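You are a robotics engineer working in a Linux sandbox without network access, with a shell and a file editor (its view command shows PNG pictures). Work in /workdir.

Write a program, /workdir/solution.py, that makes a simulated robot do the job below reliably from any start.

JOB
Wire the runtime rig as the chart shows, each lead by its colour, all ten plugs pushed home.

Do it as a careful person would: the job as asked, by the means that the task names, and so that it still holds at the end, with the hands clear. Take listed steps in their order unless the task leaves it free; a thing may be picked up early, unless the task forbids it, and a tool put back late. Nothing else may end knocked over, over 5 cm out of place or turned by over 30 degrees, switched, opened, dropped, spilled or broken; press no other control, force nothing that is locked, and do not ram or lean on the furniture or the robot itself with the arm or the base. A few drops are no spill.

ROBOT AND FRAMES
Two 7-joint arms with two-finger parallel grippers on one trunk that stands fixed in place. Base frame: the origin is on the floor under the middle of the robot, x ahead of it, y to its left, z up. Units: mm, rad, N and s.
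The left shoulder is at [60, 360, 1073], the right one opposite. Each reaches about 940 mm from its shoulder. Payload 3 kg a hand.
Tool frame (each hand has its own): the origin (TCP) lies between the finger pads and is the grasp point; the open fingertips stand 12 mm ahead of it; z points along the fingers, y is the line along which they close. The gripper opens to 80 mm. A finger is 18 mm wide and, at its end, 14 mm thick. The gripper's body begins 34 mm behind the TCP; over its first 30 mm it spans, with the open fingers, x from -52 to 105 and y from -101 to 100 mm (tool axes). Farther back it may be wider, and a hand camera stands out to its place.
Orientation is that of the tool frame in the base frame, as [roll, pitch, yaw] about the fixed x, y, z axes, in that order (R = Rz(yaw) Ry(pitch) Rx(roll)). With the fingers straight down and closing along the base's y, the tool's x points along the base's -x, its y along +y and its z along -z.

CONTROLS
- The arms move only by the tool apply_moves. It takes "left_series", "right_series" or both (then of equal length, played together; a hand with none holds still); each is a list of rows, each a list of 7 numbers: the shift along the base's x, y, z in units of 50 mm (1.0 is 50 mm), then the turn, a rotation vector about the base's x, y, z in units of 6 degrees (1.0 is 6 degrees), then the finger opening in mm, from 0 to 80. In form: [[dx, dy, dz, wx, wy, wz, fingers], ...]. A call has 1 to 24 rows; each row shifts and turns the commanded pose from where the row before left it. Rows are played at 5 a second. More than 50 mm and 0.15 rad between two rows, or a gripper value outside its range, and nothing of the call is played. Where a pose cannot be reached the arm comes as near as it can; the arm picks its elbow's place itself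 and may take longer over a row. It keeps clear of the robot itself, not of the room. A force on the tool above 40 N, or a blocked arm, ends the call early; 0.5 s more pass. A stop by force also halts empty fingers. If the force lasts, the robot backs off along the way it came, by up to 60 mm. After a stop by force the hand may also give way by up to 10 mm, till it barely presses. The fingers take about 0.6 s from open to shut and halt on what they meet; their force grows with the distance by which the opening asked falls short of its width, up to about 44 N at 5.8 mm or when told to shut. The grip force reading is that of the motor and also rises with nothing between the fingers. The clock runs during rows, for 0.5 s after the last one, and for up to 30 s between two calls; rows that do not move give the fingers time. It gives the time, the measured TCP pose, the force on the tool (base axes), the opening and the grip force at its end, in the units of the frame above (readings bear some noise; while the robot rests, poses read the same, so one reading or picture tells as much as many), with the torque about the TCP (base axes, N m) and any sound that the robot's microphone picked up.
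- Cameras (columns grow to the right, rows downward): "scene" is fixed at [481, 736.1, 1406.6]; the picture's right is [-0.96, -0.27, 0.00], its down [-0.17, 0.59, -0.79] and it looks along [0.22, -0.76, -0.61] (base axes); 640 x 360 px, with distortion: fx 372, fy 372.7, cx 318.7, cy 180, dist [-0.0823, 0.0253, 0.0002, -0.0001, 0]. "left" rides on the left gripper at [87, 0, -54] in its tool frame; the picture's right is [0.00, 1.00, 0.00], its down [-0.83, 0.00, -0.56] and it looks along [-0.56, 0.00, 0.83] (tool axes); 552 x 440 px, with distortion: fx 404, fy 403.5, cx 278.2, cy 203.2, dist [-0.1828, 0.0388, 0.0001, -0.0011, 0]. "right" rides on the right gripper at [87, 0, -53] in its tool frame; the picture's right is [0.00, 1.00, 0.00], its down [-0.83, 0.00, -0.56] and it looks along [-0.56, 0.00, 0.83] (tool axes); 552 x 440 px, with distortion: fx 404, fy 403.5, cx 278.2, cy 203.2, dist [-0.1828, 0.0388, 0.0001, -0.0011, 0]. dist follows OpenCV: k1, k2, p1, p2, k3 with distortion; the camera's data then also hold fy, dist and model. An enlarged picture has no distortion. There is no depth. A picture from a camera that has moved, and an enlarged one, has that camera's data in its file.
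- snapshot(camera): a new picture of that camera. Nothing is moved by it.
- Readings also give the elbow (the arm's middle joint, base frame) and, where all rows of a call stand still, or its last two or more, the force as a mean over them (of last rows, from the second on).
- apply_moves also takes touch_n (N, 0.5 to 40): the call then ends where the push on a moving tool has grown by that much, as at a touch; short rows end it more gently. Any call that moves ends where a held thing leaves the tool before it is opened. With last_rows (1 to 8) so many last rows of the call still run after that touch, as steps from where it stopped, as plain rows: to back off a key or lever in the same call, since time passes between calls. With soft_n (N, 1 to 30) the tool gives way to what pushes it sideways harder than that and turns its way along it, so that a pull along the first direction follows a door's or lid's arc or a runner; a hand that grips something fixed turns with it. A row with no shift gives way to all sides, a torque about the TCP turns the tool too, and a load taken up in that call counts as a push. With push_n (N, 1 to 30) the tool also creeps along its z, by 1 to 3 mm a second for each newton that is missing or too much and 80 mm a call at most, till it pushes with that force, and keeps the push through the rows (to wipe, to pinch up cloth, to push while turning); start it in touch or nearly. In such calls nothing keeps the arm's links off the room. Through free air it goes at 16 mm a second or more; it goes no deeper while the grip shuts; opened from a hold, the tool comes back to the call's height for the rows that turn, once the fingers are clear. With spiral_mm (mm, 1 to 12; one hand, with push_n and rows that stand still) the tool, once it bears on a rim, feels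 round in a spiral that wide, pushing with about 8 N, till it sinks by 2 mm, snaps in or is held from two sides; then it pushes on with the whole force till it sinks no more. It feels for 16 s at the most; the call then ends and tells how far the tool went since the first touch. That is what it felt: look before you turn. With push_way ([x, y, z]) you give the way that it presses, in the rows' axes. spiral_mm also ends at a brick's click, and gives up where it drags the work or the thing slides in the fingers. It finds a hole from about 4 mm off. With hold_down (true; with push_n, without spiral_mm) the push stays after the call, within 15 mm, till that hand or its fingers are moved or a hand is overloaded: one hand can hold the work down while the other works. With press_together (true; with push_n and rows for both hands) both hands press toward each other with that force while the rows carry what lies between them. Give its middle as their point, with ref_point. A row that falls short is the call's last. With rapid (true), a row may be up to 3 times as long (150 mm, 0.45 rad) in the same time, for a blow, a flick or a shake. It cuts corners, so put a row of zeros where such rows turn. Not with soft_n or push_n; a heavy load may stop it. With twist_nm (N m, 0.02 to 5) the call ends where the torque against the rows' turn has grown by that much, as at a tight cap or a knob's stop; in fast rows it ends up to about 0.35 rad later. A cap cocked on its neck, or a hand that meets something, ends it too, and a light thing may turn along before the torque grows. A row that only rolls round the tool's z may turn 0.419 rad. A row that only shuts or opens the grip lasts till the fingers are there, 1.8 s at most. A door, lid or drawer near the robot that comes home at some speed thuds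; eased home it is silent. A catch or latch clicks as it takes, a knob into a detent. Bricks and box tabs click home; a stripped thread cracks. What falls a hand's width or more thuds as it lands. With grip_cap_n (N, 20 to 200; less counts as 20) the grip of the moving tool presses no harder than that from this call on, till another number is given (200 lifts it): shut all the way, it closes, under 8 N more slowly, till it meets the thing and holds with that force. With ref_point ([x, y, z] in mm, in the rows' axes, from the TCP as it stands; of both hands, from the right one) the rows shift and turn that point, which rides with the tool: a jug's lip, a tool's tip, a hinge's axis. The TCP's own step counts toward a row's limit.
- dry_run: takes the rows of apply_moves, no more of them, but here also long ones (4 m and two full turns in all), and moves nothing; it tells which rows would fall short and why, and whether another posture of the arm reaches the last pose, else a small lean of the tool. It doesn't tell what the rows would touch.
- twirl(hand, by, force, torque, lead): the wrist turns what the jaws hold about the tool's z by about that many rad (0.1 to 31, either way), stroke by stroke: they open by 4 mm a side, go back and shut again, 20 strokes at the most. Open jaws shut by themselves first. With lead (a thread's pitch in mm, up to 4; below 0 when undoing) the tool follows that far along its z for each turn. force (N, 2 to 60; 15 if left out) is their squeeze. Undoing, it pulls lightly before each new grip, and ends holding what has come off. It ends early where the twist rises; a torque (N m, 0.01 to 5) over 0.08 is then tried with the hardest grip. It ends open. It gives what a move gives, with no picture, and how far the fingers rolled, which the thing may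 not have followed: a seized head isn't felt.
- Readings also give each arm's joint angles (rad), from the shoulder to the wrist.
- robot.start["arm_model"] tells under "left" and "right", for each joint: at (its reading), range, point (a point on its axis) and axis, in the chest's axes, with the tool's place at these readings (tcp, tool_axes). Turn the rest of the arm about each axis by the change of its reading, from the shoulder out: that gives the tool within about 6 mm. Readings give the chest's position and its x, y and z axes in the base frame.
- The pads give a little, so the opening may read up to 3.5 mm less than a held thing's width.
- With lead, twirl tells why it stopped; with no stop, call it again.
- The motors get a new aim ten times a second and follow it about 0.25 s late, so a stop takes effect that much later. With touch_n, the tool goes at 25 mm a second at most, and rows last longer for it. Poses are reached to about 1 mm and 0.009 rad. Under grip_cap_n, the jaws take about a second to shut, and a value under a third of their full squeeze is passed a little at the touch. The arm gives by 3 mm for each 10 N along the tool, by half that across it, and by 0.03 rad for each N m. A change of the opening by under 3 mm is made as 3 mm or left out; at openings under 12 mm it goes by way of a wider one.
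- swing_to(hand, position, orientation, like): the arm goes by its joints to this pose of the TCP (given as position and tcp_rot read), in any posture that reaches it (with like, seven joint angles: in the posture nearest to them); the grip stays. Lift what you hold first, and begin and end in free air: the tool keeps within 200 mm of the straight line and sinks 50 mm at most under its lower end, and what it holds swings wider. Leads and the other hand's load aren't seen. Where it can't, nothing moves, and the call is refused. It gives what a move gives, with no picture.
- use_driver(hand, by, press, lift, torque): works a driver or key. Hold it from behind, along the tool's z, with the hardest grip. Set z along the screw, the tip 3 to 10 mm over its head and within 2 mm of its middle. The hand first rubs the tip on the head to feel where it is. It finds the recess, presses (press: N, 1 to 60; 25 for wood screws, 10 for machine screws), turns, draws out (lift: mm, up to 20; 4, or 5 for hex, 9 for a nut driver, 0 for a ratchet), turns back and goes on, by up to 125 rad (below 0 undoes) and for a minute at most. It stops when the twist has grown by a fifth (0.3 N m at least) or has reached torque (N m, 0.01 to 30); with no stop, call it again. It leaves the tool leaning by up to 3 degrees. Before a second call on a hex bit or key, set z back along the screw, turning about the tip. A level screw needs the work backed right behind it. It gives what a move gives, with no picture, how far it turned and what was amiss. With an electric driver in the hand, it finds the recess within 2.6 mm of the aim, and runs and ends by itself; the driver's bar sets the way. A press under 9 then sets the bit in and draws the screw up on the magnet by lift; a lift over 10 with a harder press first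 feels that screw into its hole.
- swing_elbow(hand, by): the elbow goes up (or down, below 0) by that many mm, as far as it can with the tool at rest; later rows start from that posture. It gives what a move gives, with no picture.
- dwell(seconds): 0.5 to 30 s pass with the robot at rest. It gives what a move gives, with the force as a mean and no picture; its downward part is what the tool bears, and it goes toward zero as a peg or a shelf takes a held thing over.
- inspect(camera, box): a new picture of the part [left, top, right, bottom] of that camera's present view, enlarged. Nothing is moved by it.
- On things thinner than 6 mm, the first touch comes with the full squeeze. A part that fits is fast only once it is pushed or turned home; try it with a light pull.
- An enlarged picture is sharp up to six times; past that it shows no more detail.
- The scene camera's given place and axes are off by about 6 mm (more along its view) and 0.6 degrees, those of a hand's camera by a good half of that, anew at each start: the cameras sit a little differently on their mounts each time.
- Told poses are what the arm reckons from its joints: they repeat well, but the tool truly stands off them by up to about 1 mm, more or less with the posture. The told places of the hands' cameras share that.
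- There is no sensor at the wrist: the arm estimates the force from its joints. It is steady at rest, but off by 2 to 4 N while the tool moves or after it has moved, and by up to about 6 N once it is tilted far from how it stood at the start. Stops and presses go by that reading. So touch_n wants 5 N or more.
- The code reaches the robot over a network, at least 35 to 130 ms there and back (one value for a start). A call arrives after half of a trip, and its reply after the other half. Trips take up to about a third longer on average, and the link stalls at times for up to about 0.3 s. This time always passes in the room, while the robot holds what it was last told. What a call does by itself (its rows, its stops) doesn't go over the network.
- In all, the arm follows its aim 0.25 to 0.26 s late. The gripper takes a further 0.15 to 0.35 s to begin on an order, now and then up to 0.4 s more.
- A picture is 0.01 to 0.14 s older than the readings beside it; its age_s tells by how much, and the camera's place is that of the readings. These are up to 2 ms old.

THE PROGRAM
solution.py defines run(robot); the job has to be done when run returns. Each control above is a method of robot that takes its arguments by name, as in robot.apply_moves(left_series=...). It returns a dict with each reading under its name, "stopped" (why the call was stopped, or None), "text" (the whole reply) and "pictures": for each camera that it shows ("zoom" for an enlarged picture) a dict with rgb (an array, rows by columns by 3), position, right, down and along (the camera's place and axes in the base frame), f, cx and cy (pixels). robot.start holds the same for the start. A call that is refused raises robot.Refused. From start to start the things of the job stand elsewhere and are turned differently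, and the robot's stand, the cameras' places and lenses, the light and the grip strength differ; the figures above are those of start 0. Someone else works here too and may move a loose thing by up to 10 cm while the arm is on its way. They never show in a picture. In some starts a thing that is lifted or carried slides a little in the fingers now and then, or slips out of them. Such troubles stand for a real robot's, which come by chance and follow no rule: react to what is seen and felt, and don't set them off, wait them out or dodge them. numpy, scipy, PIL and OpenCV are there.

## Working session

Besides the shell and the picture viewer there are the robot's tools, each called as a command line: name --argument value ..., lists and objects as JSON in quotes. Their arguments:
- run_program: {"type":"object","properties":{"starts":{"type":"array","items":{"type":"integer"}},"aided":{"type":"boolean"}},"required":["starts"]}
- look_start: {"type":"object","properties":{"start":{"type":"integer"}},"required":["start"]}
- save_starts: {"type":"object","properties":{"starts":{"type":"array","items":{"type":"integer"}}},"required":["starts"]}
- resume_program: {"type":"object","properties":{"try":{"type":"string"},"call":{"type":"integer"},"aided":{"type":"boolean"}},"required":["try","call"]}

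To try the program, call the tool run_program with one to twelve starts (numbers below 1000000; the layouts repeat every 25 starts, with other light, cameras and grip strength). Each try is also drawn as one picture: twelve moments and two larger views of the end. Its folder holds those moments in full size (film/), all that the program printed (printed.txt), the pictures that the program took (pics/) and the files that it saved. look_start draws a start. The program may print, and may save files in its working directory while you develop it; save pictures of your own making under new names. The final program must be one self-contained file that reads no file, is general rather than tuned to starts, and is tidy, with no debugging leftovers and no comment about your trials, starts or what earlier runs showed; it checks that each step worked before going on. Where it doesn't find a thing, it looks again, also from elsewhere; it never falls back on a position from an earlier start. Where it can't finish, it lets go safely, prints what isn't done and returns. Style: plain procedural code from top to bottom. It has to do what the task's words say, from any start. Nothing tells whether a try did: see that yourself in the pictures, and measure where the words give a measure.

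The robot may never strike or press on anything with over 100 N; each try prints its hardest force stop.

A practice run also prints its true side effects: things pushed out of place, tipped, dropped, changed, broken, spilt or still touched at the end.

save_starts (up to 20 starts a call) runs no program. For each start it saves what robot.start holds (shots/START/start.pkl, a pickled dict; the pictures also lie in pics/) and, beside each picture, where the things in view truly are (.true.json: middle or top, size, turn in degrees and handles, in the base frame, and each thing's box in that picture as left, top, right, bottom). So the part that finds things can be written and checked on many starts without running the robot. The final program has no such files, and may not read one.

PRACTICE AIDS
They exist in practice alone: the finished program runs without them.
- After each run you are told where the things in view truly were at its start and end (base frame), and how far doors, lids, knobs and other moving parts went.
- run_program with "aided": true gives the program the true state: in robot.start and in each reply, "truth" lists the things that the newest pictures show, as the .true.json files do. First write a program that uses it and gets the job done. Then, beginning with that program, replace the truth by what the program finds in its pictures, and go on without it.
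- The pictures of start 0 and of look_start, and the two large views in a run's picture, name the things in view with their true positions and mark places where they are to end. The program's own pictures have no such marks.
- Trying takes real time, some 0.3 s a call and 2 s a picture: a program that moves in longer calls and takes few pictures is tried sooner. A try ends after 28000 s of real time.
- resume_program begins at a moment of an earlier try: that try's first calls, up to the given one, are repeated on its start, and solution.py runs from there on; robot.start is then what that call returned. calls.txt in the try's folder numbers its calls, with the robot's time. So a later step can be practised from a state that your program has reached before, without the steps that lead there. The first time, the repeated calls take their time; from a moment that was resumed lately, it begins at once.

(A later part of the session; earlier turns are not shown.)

View /workdir/tmp/a.png

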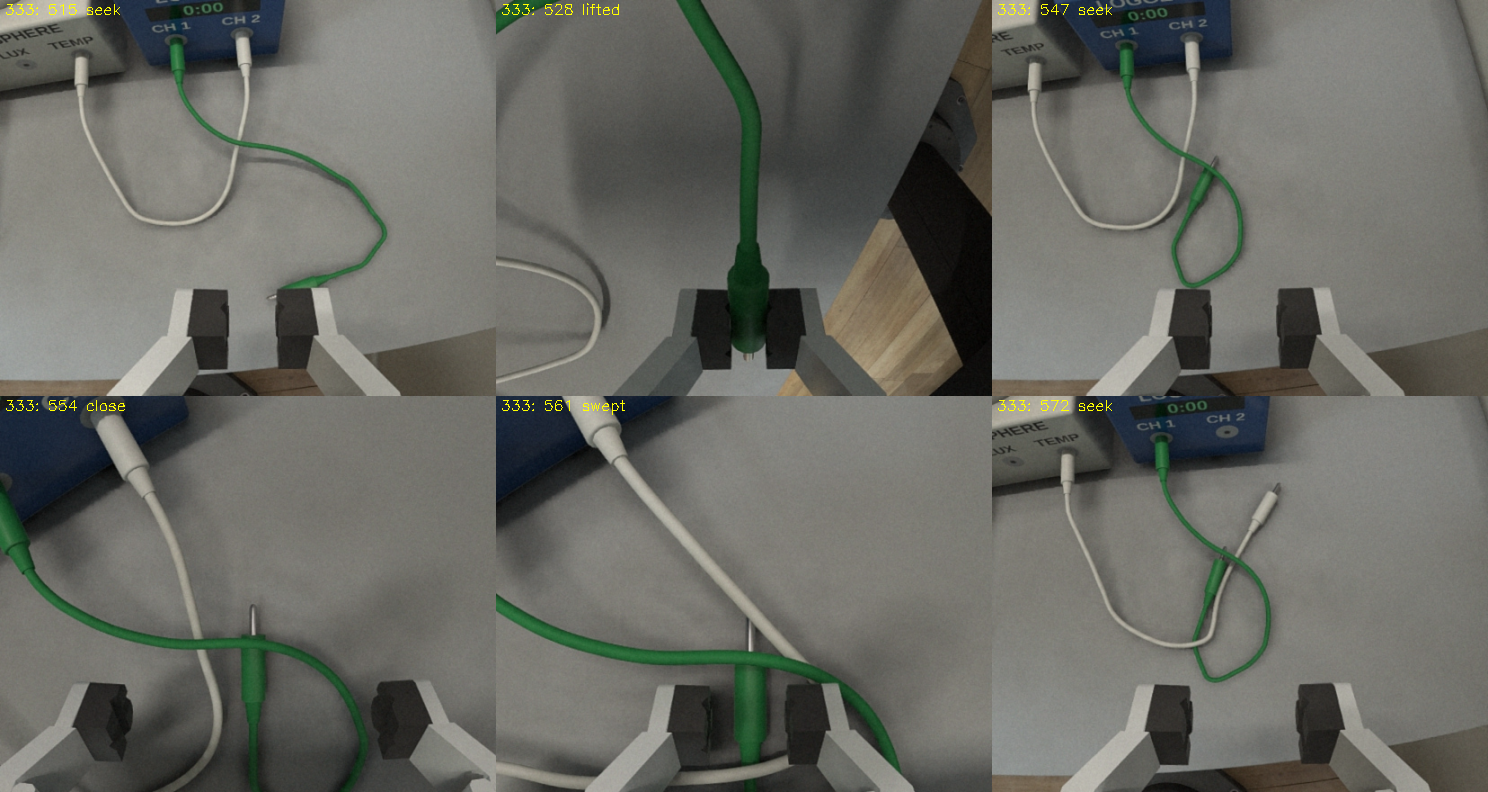

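```bash
cd /workdir && ls && wc -l src/* && cat build.sh && cat src/0_head.py
```

```text
__pycache__
build.sh
cam.py
dev.py
e1.py
e2.py
e3.py
e4.py
e5.py
e6.py
ed.py
ev.py
foot
kin.py
km.py
km2.py
lg.sh
lib0.py
lint.py
mm.py
mont.py
pics
ps.py
rg.sh
rs.sh
runs
shots
solution.py
src
st.py
start0
sv.py
t1.py
t10.py
t11.py
t12.py
t13.py
t14.py
t15.py
t16.py
t17.py
t18.py
t19.py
t2.py
t20.py
t21.py
t22.py
t23.py
t24.py
t25.py
t26.py
t27.py
t28.py
t28b.py
t29.py
t3.py
t30.py
t31.py
t32.py
t33.py
t34.py
t35.py
t36.py
t37.py
t38.py
t39.py
t4.py
t40.py
t41.py
t42.py
t43.py
t44.py
t45.py
t46.py
t47.py
t48.py
t49.py
t5.py
t50.py
t51.py
t52.py
t53.py
t54.py
t55.py
t56.py
t57.py
t58.py
t59.py
t6.py
t60.py
t61.py
t62.py
t63.py
t64.py
t65.py
t66.py
t67.py
t7.py
t8.py
t9.py
t_cal.py
t_cal2.py
t_col.py
t_face.py
t_face2.py
t_kin.py
t_kin2.py
t_kin3.py
t_map.py
t_plug.py
tmp
tr.py
  106 src/0_head.py
  112 src/a_kin.py
  180 src/b_arm.py
   77 src/b_cam.py
  217 src/c_box.py
  177 src/d_plug.py
  175 src/e_survey.py
  486 src/f_grip.py
  166 src/g_insert.py
  208 src/h_main.py
 1904 total
#!/bin/bash
# build.sh [footer]: concatenate src/*.py (+ a development footer) into solution.py; without a footer, the final build
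cd /workdir
if [ -n "$1" ]; then cat src/*.py "$@" | grep -v '#F$' > solution.py
else cat src/*.py | grep -v '#D$' | sed 's/if not cell\["boxes"\] and not survey/if not survey/; s/ as refusal:/:/; s/  #F$//' | sed -e :a -e '/^\n*$/{$d;N;ba' -e '}' > solution.py; fi
python3 -m py_compile solution.py; wc -l solution.py
"""Wire the runtime rig as its chart shows: five leads, ten plugs, each pushed home.

The hands' cameras find the instruments and the loose plugs. Each plug is taken by its body, carried to its socket
and pushed in until it snaps; one that lies badly is first carried, tugged or raked to a free spot. At the end every
plug is looked at once more, and pressed home or plugged in again if need be.
"""
import cv2
import numpy as np
from scipy.optimize import least_squares, minimize
from scipy.spatial.transform import Rotation

# Lengths are in mm, angles in rad, forces in N.
UP = np.array([0.0, 0.0, 1.0])
TABLE_Z = 740.0
SOCKET_Z = TABLE_Z + 42.0
LABEL_HEIGHT = 55.5
BENCH_DEPTH = 265.0
# In the tool frame: a hand's camera, and the outer front corner of a shut finger's pad.
CAMERA_MOUNT = np.array([87.0, 0.0, -54.0])
PAD_CORNER = np.array([9.0, 9.0, 9.2])

# The chart: each lead's two sockets, the left one first.
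WIRING = {
    "red": (("supply", "OUT +"), ("driver", "IN +")),
    "black": (("supply", "OUT -"), ("driver", "IN -")),
    "yellow": (("driver", "LED OUT"), ("sphere", "LED")),
    "green": (("sphere", "LUX"), ("logger", "CH 1")),
    "white": (("sphere", "TEMP"), ("logger", "CH 2")),
}

# Instruments: size (width, depth, height), colours, the title's width, and for each socket
# its place to the right of the face's middle, its kind and its label's width.
BOXES = {
    "supply": dict(size=(125, 170, 110), paint=(100, 103, 110), ink=(190, 190, 185), title=86, display=True,
                   sockets={"OUT -": (-28, "black", 37), "OUT +": (28, "red", 40)}),
    "driver": dict(size=(165, 120, 95), paint=(50, 50, 51), ink=(190, 190, 185), title=95, display=False,
                   sockets={"IN +": (-54, "red", 26), "IN -": (0, "black", 22), "LED OUT": (54, "barrel", 42)}),
    "sphere": dict(size=(165, 160, 95), paint=(180, 180, 175), ink=(15, 15, 15), title=113, display=False,
                   sockets={"LED": (-54, "barrel", 28), "LUX": (0, "jack", 28), "TEMP": (54, "jack", 39)}),
    "logger": dict(size=(125, 120, 110), paint=(30, 62, 125), ink=(190, 190, 185), title=66, display=True,
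                   sockets={"CH 1": (-28, "jack", 31), "CH 2": (28, "jack", 31)}),
}
# Sockets as rings from the outside in: (radius, colour).
SOCKET_RINGS = {
    "red": ((9.5, (150, 50, 45)), (3.15, (130, 130, 130)), (2.55, (45, 45, 45))),
    "black": ((9.5, (45, 45, 45)), (3.15, (130, 130, 130)), (2.55, (45, 45, 45))),
    "barrel": ((9.5, (140, 140, 140)), (3.4, (45, 45, 45))),
    "jack": ((9.5, (140, 140, 140)), (2.4, (45, 45, 45))),
}

# Plugs: a round body with a tapered boot behind it; (body radius, pin radius, pin length).
BODY = 30.0
BOOT = 12.0
PLUGS = {"red": (6.0, 2.0, 14.0), "black": (6.0, 2.0, 14.0), "yellow": (6.0, 2.75, 8.0),
         "green": (5.5, 1.75, 12.0), "white": (5.5, 1.75, 12.0)}
# Colours as the logarithm of their ratio to the bench top's colour.
TINTS = {"red": (0.15, -0.8, -0.9), "black": (-0.92, -0.92, -0.92), "yellow": (0.32, 0.13, -0.98),
         "green": (-0.85, -0.1, -0.6), "white": (0.28, 0.28, 0.27),
         "bench": (0.0, 0.0, 0.0), "shadow": (-0.35, -0.35, -0.35)}

# The instruments on each hand's side.
HANDS = {"left": ("supply", "driver"), "right": ("sphere", "logger")}

# How well a picture has to match for a thing to count as found.
FAINT_LIKENESS = 0.36
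PLUG_LIKENESS = 0.52
CLEAR_LIKENESS = 0.63
FACE_LIKENESS = 0.75
LETTERING_LIKENESS = 0.68
SOCKET_LIKENESS = 0.62
HOLE_LIKENESS = 0.75
PAD_LIKENESS = 0.85
SEATED_LIKENESS = 0.6

# Handling the plugs.
TILT = np.radians(44)
OPENING = 26.0
HOVER = 55.0
CARRY_Z = 815.0
STAND_OFF = 40.0
HARD_PUSH = 19.0
CABLE_REACH = 275.0
# A plugged lead is taut round the fingers when their distances from its two boots add up to this.
LOOP_SPAN = 243.0
# The stretch of bench in front of a socket that its lead hangs over: (length, half width).
LANE = (115.0, 32.0)
# How far an instrument can slide before the riser behind it holds it.
BOX_SLIDE = 42.0
# Where to feel for a socket's hole, one after the other: (to the left, up).
PROBES = ((0, 0), (0, -3), (0, 3), (0, -6), (3, 0), (-3, 0),
          (2.5, -4), (-2.5, -4), (2.5, 3), (-2.5, 3), (0, 6), (0, -9))
# What the choice of a grip reckons for moving a plug first, and for the risk of catching another lead.
SHIFT_COST = 10.0
CATCH_COST = 40.0

# The arms' easy postures, and what the arms have to keep off.
LOW_POSTURE = np.array([-0.4, 0.9, 0.8, 2.05, -1.9, 0.65, -1.35])
HIGH_POSTURE = np.array([-0.2, -0.1, 0.5, 2.55, -1.5, 0.4, -1.4])
LEAST_DEXTERITY = 0.12
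ELBOW_LENGTH = 120.0
ELBOW_RADIUS = 53.0
WRIST_RADIUS = 85.0
DOME_RADIUS = 60.0
WALL_FROM_RIG = 542.0
```

```bash
cd /workdir && cat src/f_grip.py
```

```text
# ---------------------------------------------------------------- taking a plug
# A grip has a hand, the plug's pose, the fingers' tilt, how far behind the plug's shoulder the TCP lies
# (back), the hand's turn against the plug (skew), the opening on the way down and a cost.
# A grip on the cable reckons with the pose that the plug would have if the cable ran straight.

def grip_height(tilt):
    """The TCP's height at which the fingertips just clear the bench."""
    return TABLE_Z + 1.2 + 12 * np.cos(tilt) + 9 * np.sin(tilt)


def half_turn(grip):
    """Pi for a grip with the hand the other way round, so that the pin points at its back; else 0."""
    return np.pi * (abs(grip["skew"]) > 2)


def grasp_pose(pose, grip):
    middle = np.r_[pose[:2], grip_height(grip["tilt"]) + grip.get("rise", 0)]
    return middle + heading(pose[2]) * (BODY / 2 - grip["back"]), grip_axes(pose[2] + grip["skew"], grip["tilt"])


def expected_shoulder(colour, grip):
    """Where the held plug's shoulder should lie from the TCP: ahead, to the left, up."""
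    return np.array([grip["back"], 0, TABLE_Z + PLUGS[colour][0] + 0.2 - grip.get("height", grip_height(grip["tilt"]))])


def home_pose(point, yaw, grip, shoulder):
    """The tool's pose that puts the held plug's shoulder on a socket."""
    frame = turn(UP, yaw) @ turn([1, 0, 0], grip["roll"])
    return point - frame @ shoulder, grip_axes(yaw, grip["tilt"], grip["roll"])


def hand_gap(cell, pos, rot, opening, rises=(0,)):
    points = pos + hand_points(opening) @ rot.T
    return clearance(cell, np.vstack([points + UP * rise for rise in rises]))


def covered_area(plug, points, colours=WIRING):
    """How many of these points, a square millimetre each, show leads of these colours.

    The plug itself does not count, nor its shadow as black, nor the shine on its pin as white.
    """
    bench = plug["bench"]
    along, across, _ = np.moveaxis((points - np.r_[plug["pose"][:2], 0]) @ turn(UP, plug["pose"][2]), -1, 0)
    _, pin_radius, pin = PLUGS[plug["colour"]]
    in_pin = np.minimum(pin_radius - abs(across), pin / 2 - abs(along - (BODY + pin) / 2))
    inside = np.maximum(plug_outline(plug["colour"], along, across), in_pin)
    own = dict(black=inside > -3, white=in_pin > -2)
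    own[plug["colour"]] = inside + 0.35 * np.maximum(-along - BODY / 2 - 6, 0) > (-3 if plug["colour"] in own else -1.5)
    area = np.zeros(along.shape)
    for colour in colours:
        area += map_values(bench, bench["crisp " + colour], points) * np.logical_not(own.get(colour))
    return area


def clutter(plug, grip):
    """The area of other things where the fingertips come down and, counting more, between them."""
    reach, half = 5 if grip["tilt"] > 0.2 else 10, grip["opening"] / 2
    along, across = np.arange(-reach, reach + 1.0), np.arange(-half - 15, half + 15.5)
    place = np.r_[grasp_pose(plug["pose"], grip)[0][:2], plug["pose"][2] + grip["skew"]]
    area = covered_area(plug, plug_grid(place, along + 2 * (grip["tilt"] > 0.2), across))
    return float(area.sum(axis=1) @ np.where(abs(across) < half, 1.6, 1.0))


def overhang(cell, plug, grip, across):
    """The area of plugged leads under the fingers' whole length, for each of these places across them.

    Lines thinner than a cable do not count: they are the edges of shadows.
    """
    place = np.r_[grasp_pose(plug["pose"], grip)[0][:2], plug["pose"][2] + grip["skew"]]
    along = np.arange(-10 - 25 * np.tan(grip["tilt"]), 10)
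    area = covered_area(plug, plug_grid(place, along, across), set(cell["plugged"].values()))
    return cv2.morphologyEx(area, cv2.MORPH_OPEN, disc(3)).sum(axis=1)


def overhung(cell, plug, grip):
    """Whether a plugged lead may hang where the open fingers would catch it."""
    return overhang(cell, plug, grip, np.arange(-grip["opening"] / 2 - 8, grip["opening"] / 2 + 8)).sum() > 20


def repeat_cost(cell, grip):
    """A cost for each time that a grip at this place, or one of this kind nearby, has been tried before."""
    place, count = grasp_pose(grip["pose"], grip)[0][:2], 0
    for miss in cell["misses"]:
        if (miss["back"] > BODY + BOOT) == (grip["back"] > BODY + BOOT) and ("rise" in miss) == ("rise" in grip):
            gap = np.linalg.norm(miss["place"] - place)
            alike = miss["tilt"] == grip["tilt"] and half_turn(miss) == half_turn(grip)
            count += int(gap < 12) + int(gap < 45 and alike)
    return 4.5 * count


def leans_back(cell, yaw, tilt):
    """Whether a hand turned and tilted like this has its wrist on the robot's side of the instruments."""
    return tilt == 0 or abs(wrap(yaw - rig_yaw(cell))) < 1.6


def grasp_options(cell, plug, tilt, back, skews):
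    """The ways to take a plug with this tilt and at this place along it, with their costs."""
    options = []
    for skew in np.radians(skews):
        if not leans_back(cell, plug["pose"][2] + skew, tilt):
            continue
        slant = abs(np.arctan(np.tan(skew)))
        width = 2 * PLUGS[plug["colour"]][0]
        least = (width + 18 * np.sin(slant)) / np.cos(slant) + 6.5
        for more in (0, 6, 15):
            grip = dict(pose=plug["pose"], tilt=tilt, back=back, skew=skew, opening=least + more,
                        thickness=(width - 3 if back < BODY else 0.5, width + 0.5))
            pos, rot = grasp_pose(plug["pose"], grip)
            gap = hand_gap(cell, pos, rot, grip["opening"], (0, 20))
            if gap > 4:
                cost = 8 * slant + 0.05 * abs(more - 6) + 0.4 * max(0, 12 - gap) + 0.08 * clutter(plug, grip)
                cost += CATCH_COST * overhung(cell, plug, grip) + repeat_cost(cell, grip)
                options.append(dict(grip, cost=cost))
    return options


def with_hands(options, hands, y):
    """The options for each of these hands, the cheapest first; the far hand costs more."""
    far = {"left": max(0, -y) / 40, "right": max(0, y) / 40}
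    return sorted((dict(option, hand=hand, cost=option["cost"] + far[hand]) for option in options for hand in hands),
                  key=lambda option: option["cost"])


def can_grasp(cell, hand, pos, rot, *onward):
    """Whether the arm can come down to a pose from above, and go on from there by these shifts."""
    return reachable(cell, hand, rot, pos + UP * HOVER, pos, *[pos + shift for shift in onward])


def best_roll(cell, colour, socket, tilt, back):
    """The hand's roll about the plug that keeps it off its neighbours at a socket: (cost, roll)."""
    point, yaw = socket_place(cell, socket), cell["boxes"][socket[0]][2]
    fits = []
    for roll in np.radians((0, 7, -7, 14, -14)):
        grip = dict(tilt=tilt, back=back, roll=roll)
        gap = hand_gap(cell, *home_pose(point, yaw, grip, expected_shoulder(colour, grip)), 20)
        fits.append((6 * abs(roll) + max(0, 5 - gap) + 99 * (gap < 1.5), roll))
    return min(fits)


def plan_grip(cell, plug, socket, hands=HANDS):
    """The best grip that both takes the plug from the bench and fits at the socket, or None."""
    point, yaw = socket_place(cell, socket), cell["boxes"][socket[0]][2]
    options = []
    for tilt, back in [(t, b) for t in np.radians((44, 38, 32)) for b in (23, 26, 20)]:
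        cost, roll = best_roll(cell, plug["colour"], socket, tilt, back)
        cost += 8 * (TILT - tilt) + 0.15 * abs(back - 23)
        if cost < 50:
            options += [dict(grip, roll=roll, cost=grip["cost"] + cost)
                        for grip in grasp_options(cell, plug, tilt, back, (0, 10, -10, 20, -20, 32, -32))]
    refused = set()
    for grip in with_hands(options, hands, (point[1] + plug["pose"][1]) / 2):
        hand, key = grip["hand"], (grip["hand"], grip["tilt"], grip["skew"])
        if key not in refused and key[:2] not in refused:
            home, rot = home_pose(point, yaw, grip, expected_shoulder(plug["colour"], grip))
            before = home - heading(yaw) * (PLUGS[plug["colour"]][2] + STAND_OFF)
            if not reachable(cell, hand, rot, np.r_[before[:2], CARRY_Z], before, home):
                refused.add(key[:2])
            elif can_grasp(cell, hand, *grasp_pose(plug["pose"], grip)):
                return grip
            refused.add(key)
    return None


def in_lane(cell, pose, sockets):
    """Whether a plug lies where the plug and the cable in one of these sockets hang over it."""
    for socket in sockets:
        grasp = np.r_[pose[:2], SOCKET_Z] - heading(pose[2]) * 8
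        depth, aside, _ = (socket_place(cell, socket) - grasp) @ turn(UP, cell["boxes"][socket[0]][2])
        if depth < LANE[0] and abs(aside) < LANE[1]:
            return True
    return False


def depth_of(cell, place):
    """How far a place lies in front of the nearest instrument."""
    pose = min(cell["boxes"].values(), key=lambda box: abs(box[1] - place[1]))
    return (pose[:2] - place[:2]) @ heading(pose[2])[:2]


def crossed(cell, plug, pose):
    """Whether another lead that is plugged in runs over a plug at this pose, or close by it."""
    others = set(cell["plugged"].values()) - {plug["colour"]}
    return covered_area(plug, plug_grid(pose, np.arange(-40.0, 8), np.arange(-19.0, 20)), others).sum() > 20


def rest_cost(cell, plug, pose):
    """How ill a place suits a plug that is to be taken from there again."""
    foreign = [socket for colour, pair in WIRING.items() for socket in pair
               if colour != plug["colour"] or socket in cell["plugged"]]
    grid = plug_grid(pose, np.arange(-25.0, 30), np.arange(-28.0, 29))
    area = covered_area(plug, grid).sum() + 0.2 * map_values(plug["bench"], plug["bench"]["doubt"], grid).sum()
    lanes = sum(in_lane(cell, pose + (0, off, 0), foreign) for off in (-6, 0, 6))
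    return 0.01 * area + 8 * crossed(cell, plug, pose) + 2 * lanes


def anchors(cell, colour):
    """Where a lead's cable leaves those of its plugs that are in their sockets, the left one first."""
    return [socket_place(cell, socket) - heading(cell["boxes"][socket[0]][2]) * (BODY + BOOT)
            for socket in WIRING[colour] if socket in cell["plugged"]]


def cable_allows(cell, colour, pos, spare=0.0):
    """Whether a lead reaches from its plugged end, if any, to pos with some length to spare."""
    return all(np.linalg.norm(pos - anchor) + spare < CABLE_REACH for anchor in anchors(cell, colour))


def free_spots(cell, plug, socket):
    """Places on the way to its socket to lay a plug down, the freest first: (cost, x, y)."""
    yaw, point = rig_yaw(cell), socket_place(cell, socket)
    spots = []
    for depth, aside in [(d, a) for d in (70, 90, 115, 135) for a in range(-200, 201, 8)]:
        place = point + turn(UP, yaw) @ (-depth, aside, 0)
        way = np.linalg.norm(place[:2] - plug["pose"][:2])
        if way > 12 and cable_allows(cell, plug["colour"], place, 20) \
                and cell["boxes"]["logger"][1] - 110 < place[1] < cell["boxes"]["supply"][1] + 95:
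            cost = rest_cost(cell, plug, np.r_[place[:2], yaw]) + 0.008 * abs(aside) + 0.025 * way + (depth > LANE[0])
            spots.append((cost, *place[:2]))
    return sorted(spots)


def plan_shift(cell, plug, spots, hands=HANDS):
    """A grip that only takes a plug to a free spot and turns it toward the instruments, or None."""
    skews = [skew + flip for skew in (0, 20, -20, 40, -40) for flip in (0, 180)]
    under = crossed(cell, plug, plug["pose"])
    options = [dict(grip, cost=grip["cost"] + 0.08 * abs(back - 15) + 0.5 * half_turn(grip) + 6 * under)
               for back in (15, 4, 26, 36) for tilt in np.radians((44, 22, 0))
               for grip in grasp_options(cell, plug, tilt, back, skews)]
    aims = sorted((cost + 5 * abs(off), x, y, rig_yaw(cell) + off) for cost, x, y in spots
                  for off in np.radians((0, 30, -30, 60, -60, 90, -90)))[:400]
    best, tested = None, set()
    for grip in with_hands(options, hands, plug["pose"][1]):
        hand, key = grip["hand"], (grip["hand"], grip["tilt"], grip["skew"])
        if key in tested or not aims or (best is not None and grip["cost"] + aims[0][0] > best["cost"]):
            continue
        tested.add(key)
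        if not can_grasp(cell, hand, *grasp_pose(plug["pose"], grip)):
            continue
        for cost, *aim in [aim for aim in aims if leans_back(cell, aim[3] + half_turn(grip), grip["tilt"])][:20]:
            if best is not None and grip["cost"] + cost >= best["cost"]:
                break
            pos, rot = grasp_pose(np.array(aim), dict(grip, skew=half_turn(grip)))
            if hand_gap(cell, pos, rot, OPENING, (0, 20)) > 6 and can_grasp(cell, hand, pos, rot):
                best = dict(grip, cost=grip["cost"] + cost, aim=(pos, rot), spots=spots)
    return best


def tug_options(cell, plug):
    """Grips on the cable behind a plug, each with a pull that draws the plug along the cable's course."""
    course, options = plug["course"], []
    others = set(cell["plugged"].values()) - {plug["colour"]}
    for count in range(4, len(course) + 1, 3):
        place, back = course[count - 1], BODY + BOOT + 5 * count
        straight = dict(plug, pose=place + heading(place[2]) * (back - BODY / 2))
        grips = [grip for tilt in np.radians((44, 22, 0))
                 for grip in grasp_options(cell, straight, tilt, back, (0, 20, -20, 40, -40, 180, 160, 200))]
        grips = sorted(grips, key=lambda grip: grip["cost"] + 3 * grip["tilt"])[:12]
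        for yaw, length in [(place[2] + bend, length) for bend in (0, 0.5, -0.5) for length in (40, 60, 80, 105)]:
            path = course[:count] + [np.r_[place[:2], yaw] - heading(yaw) * step for step in range(5, length, 5)]
            end, pull = path[(length - 30) // 5], -heading(yaw) * length
            depth, askew = depth_of(cell, end), abs(wrap(end[2] - rig_yaw(cell)))
            track = plug_grid(np.r_[place[:2], yaw], np.arange(-length - 15.0, 0), np.arange(-16.0, 17))
            cost = 2 + 0.02 * (back + length) + 0.15 * max(0, 80 - depth, depth - 200) + 4 * max(0, askew - 0.5) \
                + rest_cost(cell, plug, end) + 0.02 * covered_area(plug, track, others).sum()
            if cable_allows(cell, plug["colour"], np.r_[place[:2], TABLE_Z] + pull, 5 * count):
                options += [dict(grip, pull=pull, thickness=(-1, 5), cost=grip["cost"] + 3 * grip["tilt"] + cost)
                            for grip in grips]
    return options


def rake_options(cell, plug):
    """Places behind a plug that lies crosswise near an instrument, from which shut fingers can rake it out."""
    places = ((36, 0, 12), (26, 0, 15), (15, 0, 15), (50, 0, 10), (26, 6, 7), (15, 6, 7), (22, 8, 2))
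    options = []
    for yaw, tilt in [(rig_yaw(cell) + turned, tilt) for turned in (0, 0.3, -0.3) for tilt in np.radians((44, 33, 22))]:
        crosswise = abs(np.sin(plug["pose"][2] - yaw))
        if crosswise < 0.6 or depth_of(cell, plug["pose"]) > 110:
            continue
        for back, rise, ahead in places:
            place = plug["pose"] + heading(plug["pose"][2]) * (BODY / 2 - back)
            pose = np.r_[(place + heading(yaw) * (ahead + 14 * np.sqrt(1 - crosswise ** 2)) / crosswise)[:2], yaw]
            grip = dict(pose=pose, tilt=tilt, back=BODY / 2, skew=0.0, rise=rise, opening=0.0, thickness=(-1, 1))
            pos, rot = grasp_pose(pose, grip)
            if hand_gap(cell, pos, rot, 0, (0, 20, 40)) > 2.5:
                area = covered_area(plug, plug_grid(pose, np.arange(-8.0, 13), np.arange(-16.0, 17))).sum()
                cost = 7 + 0.08 * (area + abs(back - 30)) + 0.3 * rise + 3 * (abs(yaw - rig_yaw(cell)) + TILT - tilt)
                cost += CATCH_COST * overhung(cell, plug, grip) + repeat_cost(cell, grip)
                options += [dict(grip, pull=-heading(yaw) * length, cost=cost + 0.1 * (65 - length))
                            for length in (65, 50, 35)]
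    return options


def strains_loop(loops, grip):
    """Whether a pull from inside a plugged lead's loop would draw that taut, and drag the instruments by it."""
    pos, rot = grasp_pose(grip["pose"], grip)
    for left, right in loops:
        start, end = [np.linalg.norm(place - rot[:, 2] * 15 - [left, right], axis=1).sum()
                      for place in (pos, pos + grip["pull"])]
        if right[1] - 15 < pos[1] < left[1] + 15 and start < LOOP_SPAN < end:
            return True
    return False


def plan_drag(cell, plug):
    """A grip that tugs or rakes a plug along the bench to a better place, or None."""
    loops = [anchors(cell, colour) for colour in WIRING if not open_sockets(cell, colour)]
    options = [dict(grip, cost=grip["cost"] + CATCH_COST * strains_loop(loops, grip))
               for grip in tug_options(cell, plug) + rake_options(cell, plug)]
    refused = set()
    for grip in with_hands(options, HANDS, plug["pose"][1]):
        key = (grip["hand"], grip["tilt"], round(grip["pose"][2] + grip["skew"], 1))
        pos, rot = grasp_pose(grip["pose"], grip)
        if key not in refused and hand_gap(cell, pos + grip["pull"], rot, 20, (0, 20)) > 4:
            if can_grasp(cell, grip["hand"], pos, rot, grip["pull"], grip["pull"] + UP * HOVER):
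                return grip
            refused.add(key)
    return None


def holds(cell, grip):
    """Whether the fingers stand as far apart as the part of the plug that they were to take is thick."""
    least, most = grip["thickness"]
    return least < cell["now"][grip["hand"] + "_gripper_width"] < most


def let_go(cell, hand):
    """Open the fingers and draw them back and up."""
    opening = float(np.clip(cell["now"][hand + "_gripper_width"] + 9, 20, 80))
    set_fingers(cell, hand, opening)
    pos, rot = cell["aim"][hand]
    if pos[2] < CARRY_Z - 12:
        glide(cell, hand, pos + UP * 35 - rot[:, 2] * 25, rot, opening)


def look_closely(cell, plug, grip):
    """Bring the hand over a plug and find the plug again from there; None if it is not there.

    A faint match will do where the plug was just seen, as one that touches its mate matches no better.
    """
    hand, colour = grip["hand"], plug["colour"]
    pos, rot = grasp_pose(plug["pose"], dict(grip, back=4 if half_turn(grip) else max(grip["back"], 23)))
    if not make_room(cell, hand):
        return None
    wide = [opening for opening in (76, 56, 40) if hand_gap(cell, pos + UP * HOVER, rot, opening) > 6]
    set_fingers(cell, hand, max(wide + [grip["opening"]]))
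    if not travel(cell, hand, pos + UP * HOVER, rot):
        return None
    view = look(cell, hand)
    bench = bench_map(cell, view)
    found = find_plugs(bench, colour) + [fit_plug(bench, colour, plug_layers(bench, colour), plug["pose"])]
    keep("close", view=view, colour=plug["colour"], cell=cell)  #D
    log("close", show(found), "true", true_plugs(plug["colour"]))  #D
    for other in found:
        offset, reach = other["pose"] - plug["pose"], 10 if other["likeness"] > PLUG_LIKENESS else 6
        if other["likeness"] > FAINT_LIKENESS and np.linalg.norm(offset[:2]) < reach and abs(wrap(offset[2])) < 0.3:
            return other
    return None


def side_step(cell, plug, grip):
    """The shift from a plug at which shut fingers come down clear of cables, or None."""
    pos, rot = grasp_pose(plug["pose"], grip)
    left, across = heading(plug["pose"][2] + grip["skew"] + np.pi / 2), np.arange(-75.0, 76)
    areas = overhang(cell, plug, grip, across)
    steps = [(areas[abs(across - 1.15 * step) < 19].sum() + 0.3 * abs(step), step) for step in range(-44, 45, 4)
             if hand_gap(cell, pos + left * step + UP * 13, rot, 0, (0, 20, 40)) > 3]
    log("SWEEP", sorted(steps)[:3])  #D
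    return left * min(steps)[1] if steps else None


def close_on(cell, plug, grip):
    """Lower the fingers round a plug, sweeping off any cable above it, and shut them; tells whether they got down."""
    hand, opening = grip["hand"], grip["opening"]
    pos, rot = grasp_pose(plug["pose"], grip)
    here, axes = tool_pose(cell, hand)
    if np.linalg.norm(pos + UP * HOVER - here) > 25 or Rotation.from_matrix(rot @ axes.T).magnitude() > 0.1 \
            or not can_follow(cell, hand, joints(cell, hand), rot, here, pos + UP * HOVER, pos):
        set_fingers(cell, hand, opening)
        if not make_room(cell, hand) or not travel(cell, hand, pos + UP * HOVER, rot):
            return False
    aside = side_step(cell, plug, grip) if overhung(cell, plug, grip) else None
    if aside is None:
        glide(cell, hand, pos + UP * (HOVER - 5), rot, opening, rest=3)
        near = glide(cell, hand, pos + UP * 16, rot, opening, stride=12)
    else:
        glide(cell, hand, pos + aside + UP * (HOVER - 5), rot, 2, rest=4)
        near = glide(cell, hand, pos + aside + UP * 13, rot, 2, stride=5, touch_n=14) \
            and glide(cell, hand, pos + UP * 13, rot, 2, stride=5, touch_n=14)
        set_fingers(cell, hand, opening)
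        keep("swept", view=look(cell, hand))  #D
        near = near and not overhung(cell, dict(plug, bench=bench_map(cell, look(cell, hand))), grip)
    if not near:
        log("not near", tool_pose(cell, hand)[0] - pos, cell["now"][hand + "_force"], cell["now"]["stopped"])  #D
        return False
    glide(cell, hand, pos, rot, opening, stride=5, touch_n=14)
    log("down", tool_pose(cell, hand)[0] - pos, cell["now"][hand + "_force"], bool(cell["now"]["stopped"]))  #D
    if tool_pose(cell, hand)[0][2] > pos[2] + 4.5:
        return False
    glide(cell, hand, pos, rot, opening)
    set_fingers(cell, hand, 0)
    grip["height"] = tool_pose(cell, hand)[0][2]
    log("shut", cell["now"][hand + "_gripper_width"], cell["now"][hand + "_force"], round(grip["height"] - pos[2], 1))  #D
    return True


def lift(cell, hand, height):
    pos, rot = cell["aim"][hand]
    return glide(cell, hand, np.r_[pos[:2], height], rot, 0, stride=15)


def held_axes(rot, grip):
    """A held plug's axes: along its pin, to its left and up."""
    return rot @ grip_axes(0, grip["tilt"]).T @ turn(UP, half_turn(grip))


def snagged(view, colour, grip):
    """Whether another lead's cable lies across the held plug's body, or across a pin that points ahead."""
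    pos, rot = view["tool"]
    frame, step = held_axes(rot, grip), 0.5
    shoulder = pos + frame @ (expected_shoulder(colour, grip) + UP * 2)
    along, across = np.arange(4 - BODY, PLUGS[colour][2], step), np.arange(-4.5, 4.6, step)
    patch, seen = sample(view, plane_grid(shoulder, frame[:, 0], frame[:, 1], along, across))
    beyond = np.cos(half_turn(grip)) * np.arange(22.0, 43) - grip["back"]
    around = sample(view, plane_grid(shoulder, frame[:, 0], frame[:, 1], beyond, np.arange(-22.0, 23)))[0]
    tint = np.log((patch + 2) / (np.median(around, axis=(0, 1)) + 2))
    hue = cv2.GaussianBlur(tint - tint.mean(-1, keepdims=True), (0, 0), 1.0)
    gaps = {name: np.linalg.norm(hue - np.subtract(TINTS[name], np.mean(TINTS[name])).round(1), axis=-1)
            for name in WIRING}
    foreign = seen & (along < -4) & (np.min(list(gaps.values()), axis=0) < gaps[colour] - 0.2)
    area = step ** 2 * cleaned(foreign, 4)[abs(across) < 2.6].sum()
    shares, spans = tint_shares(tint), []
    for other in set(WIRING) - {colour}:
        mask = cleaned(seen & (along > -6) & (shares[other] > 0.5), 3)
        spans += list(cv2.connectedComponentsWithStats(mask)[2][1:, cv2.CC_STAT_HEIGHT])
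    log("foreign", area, spans)  #D
    return area > 8 or (not half_turn(grip) and step * max(spans, default=0) > 7.9)


def covered_length(plug, grip):
    """How far a gripped plug has to be drawn back to come out from under the cables that cross it."""
    place = np.r_[grasp_pose(plug["pose"], grip)[0][:2], plug["pose"][2] + grip["skew"] - half_turn(grip)]
    along = np.arange(8.0, grip["back"] + PLUGS[plug["colour"]][2] + 6)
    areas = covered_area(plug, plug_grid(place, along, np.arange(-9.0, 10))).sum(axis=0)
    return float(np.sum(np.cumsum(areas) > 10))


def draw_back(cell, grip, length):
    """Slide the held plug backward along the bench."""
    hand = grip["hand"]
    pos, rot = cell["aim"][hand]
    goal = pos - held_axes(rot, grip)[:, 0] * (length + 6) + UP
    if length > 0 and hand_gap(cell, goal, rot, 20) > 3 and can_follow(cell, hand, joints(cell, hand), rot, pos, goal):
        log("DRAW", length)  #D
        glide(cell, hand, goal, rot, 0, stride=5, touch_n=10)


def take(cell, plug, grip, height):
    """Grip a plug and raise it; where that fails or snags a cable, leave it lying."""
    hand = grip["hand"]
    if not close_on(cell, plug, grip) or not holds(cell, grip):
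        let_go(cell, hand)
        return False
    draw_back(cell, grip, covered_length(plug, grip))
    lifted = lift(cell, hand, height) and holds(cell, grip)
    keep("lifted", view=look(cell, hand), colour=plug["colour"], grip=grip)  #D
    if lifted and not snagged(look(cell, hand), plug["colour"], grip):
        return True
    lay_down(cell, grip, 20 * lifted)
    return False


def held_points(grip):
    """Points along a held plug, in the tool frame."""
    return np.array([(grip["back"] + ahead, 0, -14) for ahead in range(-18, 15, 8)]) @ held_axes(np.eye(3), grip).T


def lay_down(cell, grip, retreat=0):
    """Lower the held plug to the bench, draw it back by retreat and let it go."""
    hand = grip["hand"]
    pos, rot = cell["aim"][hand]
    low = np.r_[pos[:2], grip_height(grip["tilt"]) + 1.5]
    if cell["now"][hand + "_gripper_width"] > 0.5:
        if pos[2] > low[2] + 20:
            glide(cell, hand, low + UP * 16, rot, 0, stride=12)
        glide(cell, hand, low, rot, 0, stride=5, touch_n=8)
        draw_back(cell, grip, retreat)
    let_go(cell, hand)
```

```bash
cd /workdir && cat src/h_main.py
```

```text
# ---------------------------------------------------------------- the job

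def nearest_socket(cell, plug):
    sockets = open_sockets(cell, plug["colour"])
    return min(sockets, key=lambda socket: abs(socket_place(cell, socket)[1] - plug["pose"][1]))


def pairings(cell, colour, plugs):
    """Which plug goes to which socket, with a cost for how much that disturbs the lead's other end if done first."""
    sockets = open_sockets(cell, colour)
    if len(plugs) == 1:
        return [(0.0, plugs[0], nearest_socket(cell, plugs[0]))]
    ahead = sum(heading(plug["pose"][2]) for plug in plugs) + 0.5 * heading(rig_yaw(cell))
    across = np.array([-ahead[1], ahead[0]]) / np.linalg.norm(ahead)
    left, right = sorted(plugs, key=lambda plug: -plug["pose"][:2] @ across)
    spreads = ((socket_place(cell, sockets[0])[:2] - right["pose"][:2]) @ across,
               (left["pose"][:2] - socket_place(cell, sockets[1])[:2]) @ across)
    costs = [max(spread - 80, 3 * (80 - spread)) for spread in spreads]
    first, second = [(left, sockets[0]), (right, sockets[1])][::1 if costs[0] < costs[1] else -1]
    return [(0.0, *first), (min(1 + abs(costs[0] - costs[1]) / 30, 12), *second)]


def note_miss(cell, grip):
    log("MISS")  #D
    cell["misses"].append(dict(grip, place=grasp_pose(grip["pose"], grip)[0][:2]))


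def plan_move(cell, plug, socket):
    """The cheapest grip that brings a plug to a better place, or None."""
    shift = plan_shift(cell, plug, free_spots(cell, plug, socket))
    drag = plan_drag(cell, plug) if shift is None or shift["cost"] > 5 else None
    return min(filter(None, (shift, drag)), key=lambda grip: grip["cost"], default=None)


def leave_drag(cell, grip, start):
    """Leave a drag by way of its start: a lead that is taut round the fingers would stay on them as they rise."""
    hand, rot, opening = grip["hand"], cell["aim"][grip["hand"]][1], min(grip["opening"], 14)
    if cell["now"]["stopped"]:
        glide(cell, hand, toward(cell["aim"][hand][0], start, 20), rot, 0, stride=5)
    set_fingers(cell, hand, opening)
    slack = toward(cell["aim"][hand][0], start, 28)
    glide(cell, hand, slack + UP * 14, rot, opening, stride=8)
    glide(cell, hand, slack + UP * HOVER, rot, opening, stride=12)


def drag_plug(cell, plug, grip):
    """Tug or rake a plug along the bench, and see whether a lead has drawn an instrument along."""
    hand = grip["hand"]
    log("DRAG", plug["colour"], show([plug]), show(grip))  #D
    if close_on(cell, dict(plug, pose=grip["pose"]), grip) and holds(cell, grip):
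        pos, rot = cell["aim"][hand]
        glide(cell, hand, pos + grip["pull"] + UP * (0.5 + 0.2 * grip["opening"]), rot, 0, stride=5, touch_n=8)
        log("dragged", tool_pose(cell, hand)[0] - pos, bool(cell["now"]["stopped"]))  #D
        keep("dragged", view=look(cell, hand))  #D
        leave_drag(cell, grip, pos)
        log("left drag", cell["now"][hand + "_force"])  #D
        for name, pose in list(cell["boxes"].items()):
            if abs(pose[1] - pos[1]) < 170 and any(socket[0] == name for socket in cell["plugged"]):
                relocate(cell, name, 60)
                log("AFTER DRAG", name, (cell["boxes"][name] - pose) * [1, 1, 57.3])  #D
    else:
        let_go(cell, hand)
    note_miss(cell, grip)


def shift_plug(cell, plug, grip):
    """Carry a plug to a free spot."""
    log("SHIFT", plug["colour"], show([plug]), show(grip))  #D
    hand, plug = grip["hand"], look_closely(cell, plug, grip)
    closer = plug and plan_shift(cell, plug, grip["spots"], [hand])
    log("replan", show(closer))  #D
    if not closer or not take(cell, plug, closer, closer["aim"][0][2] + HOVER):
        note_miss(cell, closer or grip)
        return
    pos, rot = closer["aim"]
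    if not travel(cell, hand, pos + UP * HOVER, rot, held_points(closer)):
        note_miss(cell, closer)
    lay_down(cell, closer)


def plug_in(cell, plug, socket, grip):
    """Take a plug and push it home."""
    hand, colour, plug = grip["hand"], plug["colour"], look_closely(cell, plug, grip)
    closer = plug and plan_grip(cell, plug, socket, [hand])
    log("replan", show(closer))  #D
    if not closer or not take(cell, plug, closer, CARRY_Z):
        note_miss(cell, closer or grip)
        return
    raised = cell["aim"][hand]
    outcome = insert(cell, colour, socket, closer)
    if outcome == "snagged":
        travel(cell, hand, *raised, held_points(closer))
    if outcome in (None, "snagged"):
        lay_down(cell, closer, 20 if outcome else 0)
        note_miss(cell, closer)
        return
    let_go(cell, hand)
    log("left", cell["now"][hand + "_force"])  #D
    cell["plugged"][socket] = colour
    if outcome == "stuck":
        cell["stuck"].add(socket)
        review(cell, socket[0])
    log("PLUGGED", colour, socket, cell["now"]["time"])  #D


def move_plug(cell, plug, grip):
    if "pull" in grip:
        drag_plug(cell, plug, grip)
    else:
        shift_plug(cell, plug, grip)


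def passes_mate(plug, grip, plugs):
    """Whether this grip would carry a plug past its lead's other end, which twists the lead."""
    return "aim" in grip and any((mate["pose"][1] - plug["pose"][1]) * (mate["pose"][1] - grip["aim"][0][1]) < 0
                                 for mate in plugs if mate["colour"] == plug["colour"])


def clear_lanes(cell, colour, waiting):
    """Move other leads' plugs away from where this lead will hang over them.

    Gives the colour of a lead that would be twisted by that, unless it is one of those waiting; else None.
    """
    sockets = open_sockets(cell, colour)
    y = np.mean([socket_place(cell, socket)[1] for socket in sockets])
    for _ in range(3):
        views = panorama(cell, y, 40)
        if not views:
            break
        bench = bench_map(cell, *views)
        keep("lanes", view=views[0], more=views[1:], colour=colour, cell=cell)  #D
        others = [other for other in WIRING
                  if other != colour and open_sockets(cell, other) and bench[other].sum() > 200]
        plugs = [plug for other in others for plug in clearly_seen(find_plugs(bench, other)[:2])]
        plug = min((plug for plug in plugs if in_lane(cell, plug["pose"], sockets)),
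                   key=lambda found: misses_at(cell, found["pose"], 16), default=None)
        grip = plug and plan_move(cell, plug, nearest_socket(cell, plug))
        if grip is None:
            break
        if plug["colour"] not in waiting and passes_mate(plug, grip, plugs):
            log("FIRST", plug["colour"])  #D
            return plug["colour"]
        move_plug(cell, plug, grip)
    return None


def work_on(cell, colour):
    """Plug in one end of a lead, or first lay it out for that; tells whether either could be tried."""
    checkpoint(cell)  #D
    plugs = seek(cell, colour)
    least, choice = np.inf, None
    for cost, plug, socket in pairings(cell, colour, plugs) if plugs else ():
        grip = plan_grip(cell, plug, socket) if cost < least else None
        log("plan", colour, socket, round(cost, 1), show([plug]), show(grip))  #D
        if grip and cost + grip["cost"] < least:
            least, choice = cost + grip["cost"], (plug, socket, grip)
        grip = plan_move(cell, plug, socket) if cost + SHIFT_COST < least else None
        if grip and cost + SHIFT_COST + grip["cost"] < least:
            least, choice = cost + SHIFT_COST + grip["cost"], (plug, None, grip)
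    if choice is None:
        return False
    plug, socket, grip = choice
    cell["last_seen"][colour] = np.mean([other["pose"][1] for other in plugs if other is not plug] or [plug["pose"][1]])
    if socket is None:
        move_plug(cell, plug, grip)
    else:
        plug_in(cell, plug, socket, grip)
    return True


def wire(cell, colour, waiting=()):
    """Plug in a lead's loose ends; a lead that is in its way and cannot be laid aside goes first."""
    checkpoint(cell)  #D
    blocker = clear_lanes(cell, colour, waiting)
    if blocker:
        wire(cell, blocker, (*waiting, colour))
        clear_lanes(cell, colour, WIRING)
    for _ in range(10):
        if not open_sockets(cell, colour) or not work_on(cell, colour):
            break


def run(robot):
    cell = new_cell(robot)
    cell = restore(cell)  #D
    if not cell["boxes"] and not survey(cell):
        print("Nothing is wired: the instruments were not found.")
        return
    if not cell["plugged"]:  #D
        steady_boxes(cell)  #D
    steady_boxes(cell)  #F
    for _ in range(4):
        for colour in ("red", "black", "yellow", "white", "green"):
            if open_sockets(cell, colour):
                wire(cell, colour)
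        checkpoint(cell)  #D
        unsure = [name for name in reversed(BOXES) if not review(cell, name)]
        if not unsure and len(cell["plugged"]) == 2 * len(WIRING):
            break
    for hand in HANDS:
        park(cell, hand)
    for colour in WIRING:
        for name, label in open_sockets(cell, colour):
            print(f"Not done: the {colour} lead is not plugged into {label} on the {name}.")
    for name in unsure:
        print(f"Not sure: a plug on the {name} did not look fully home.")
```

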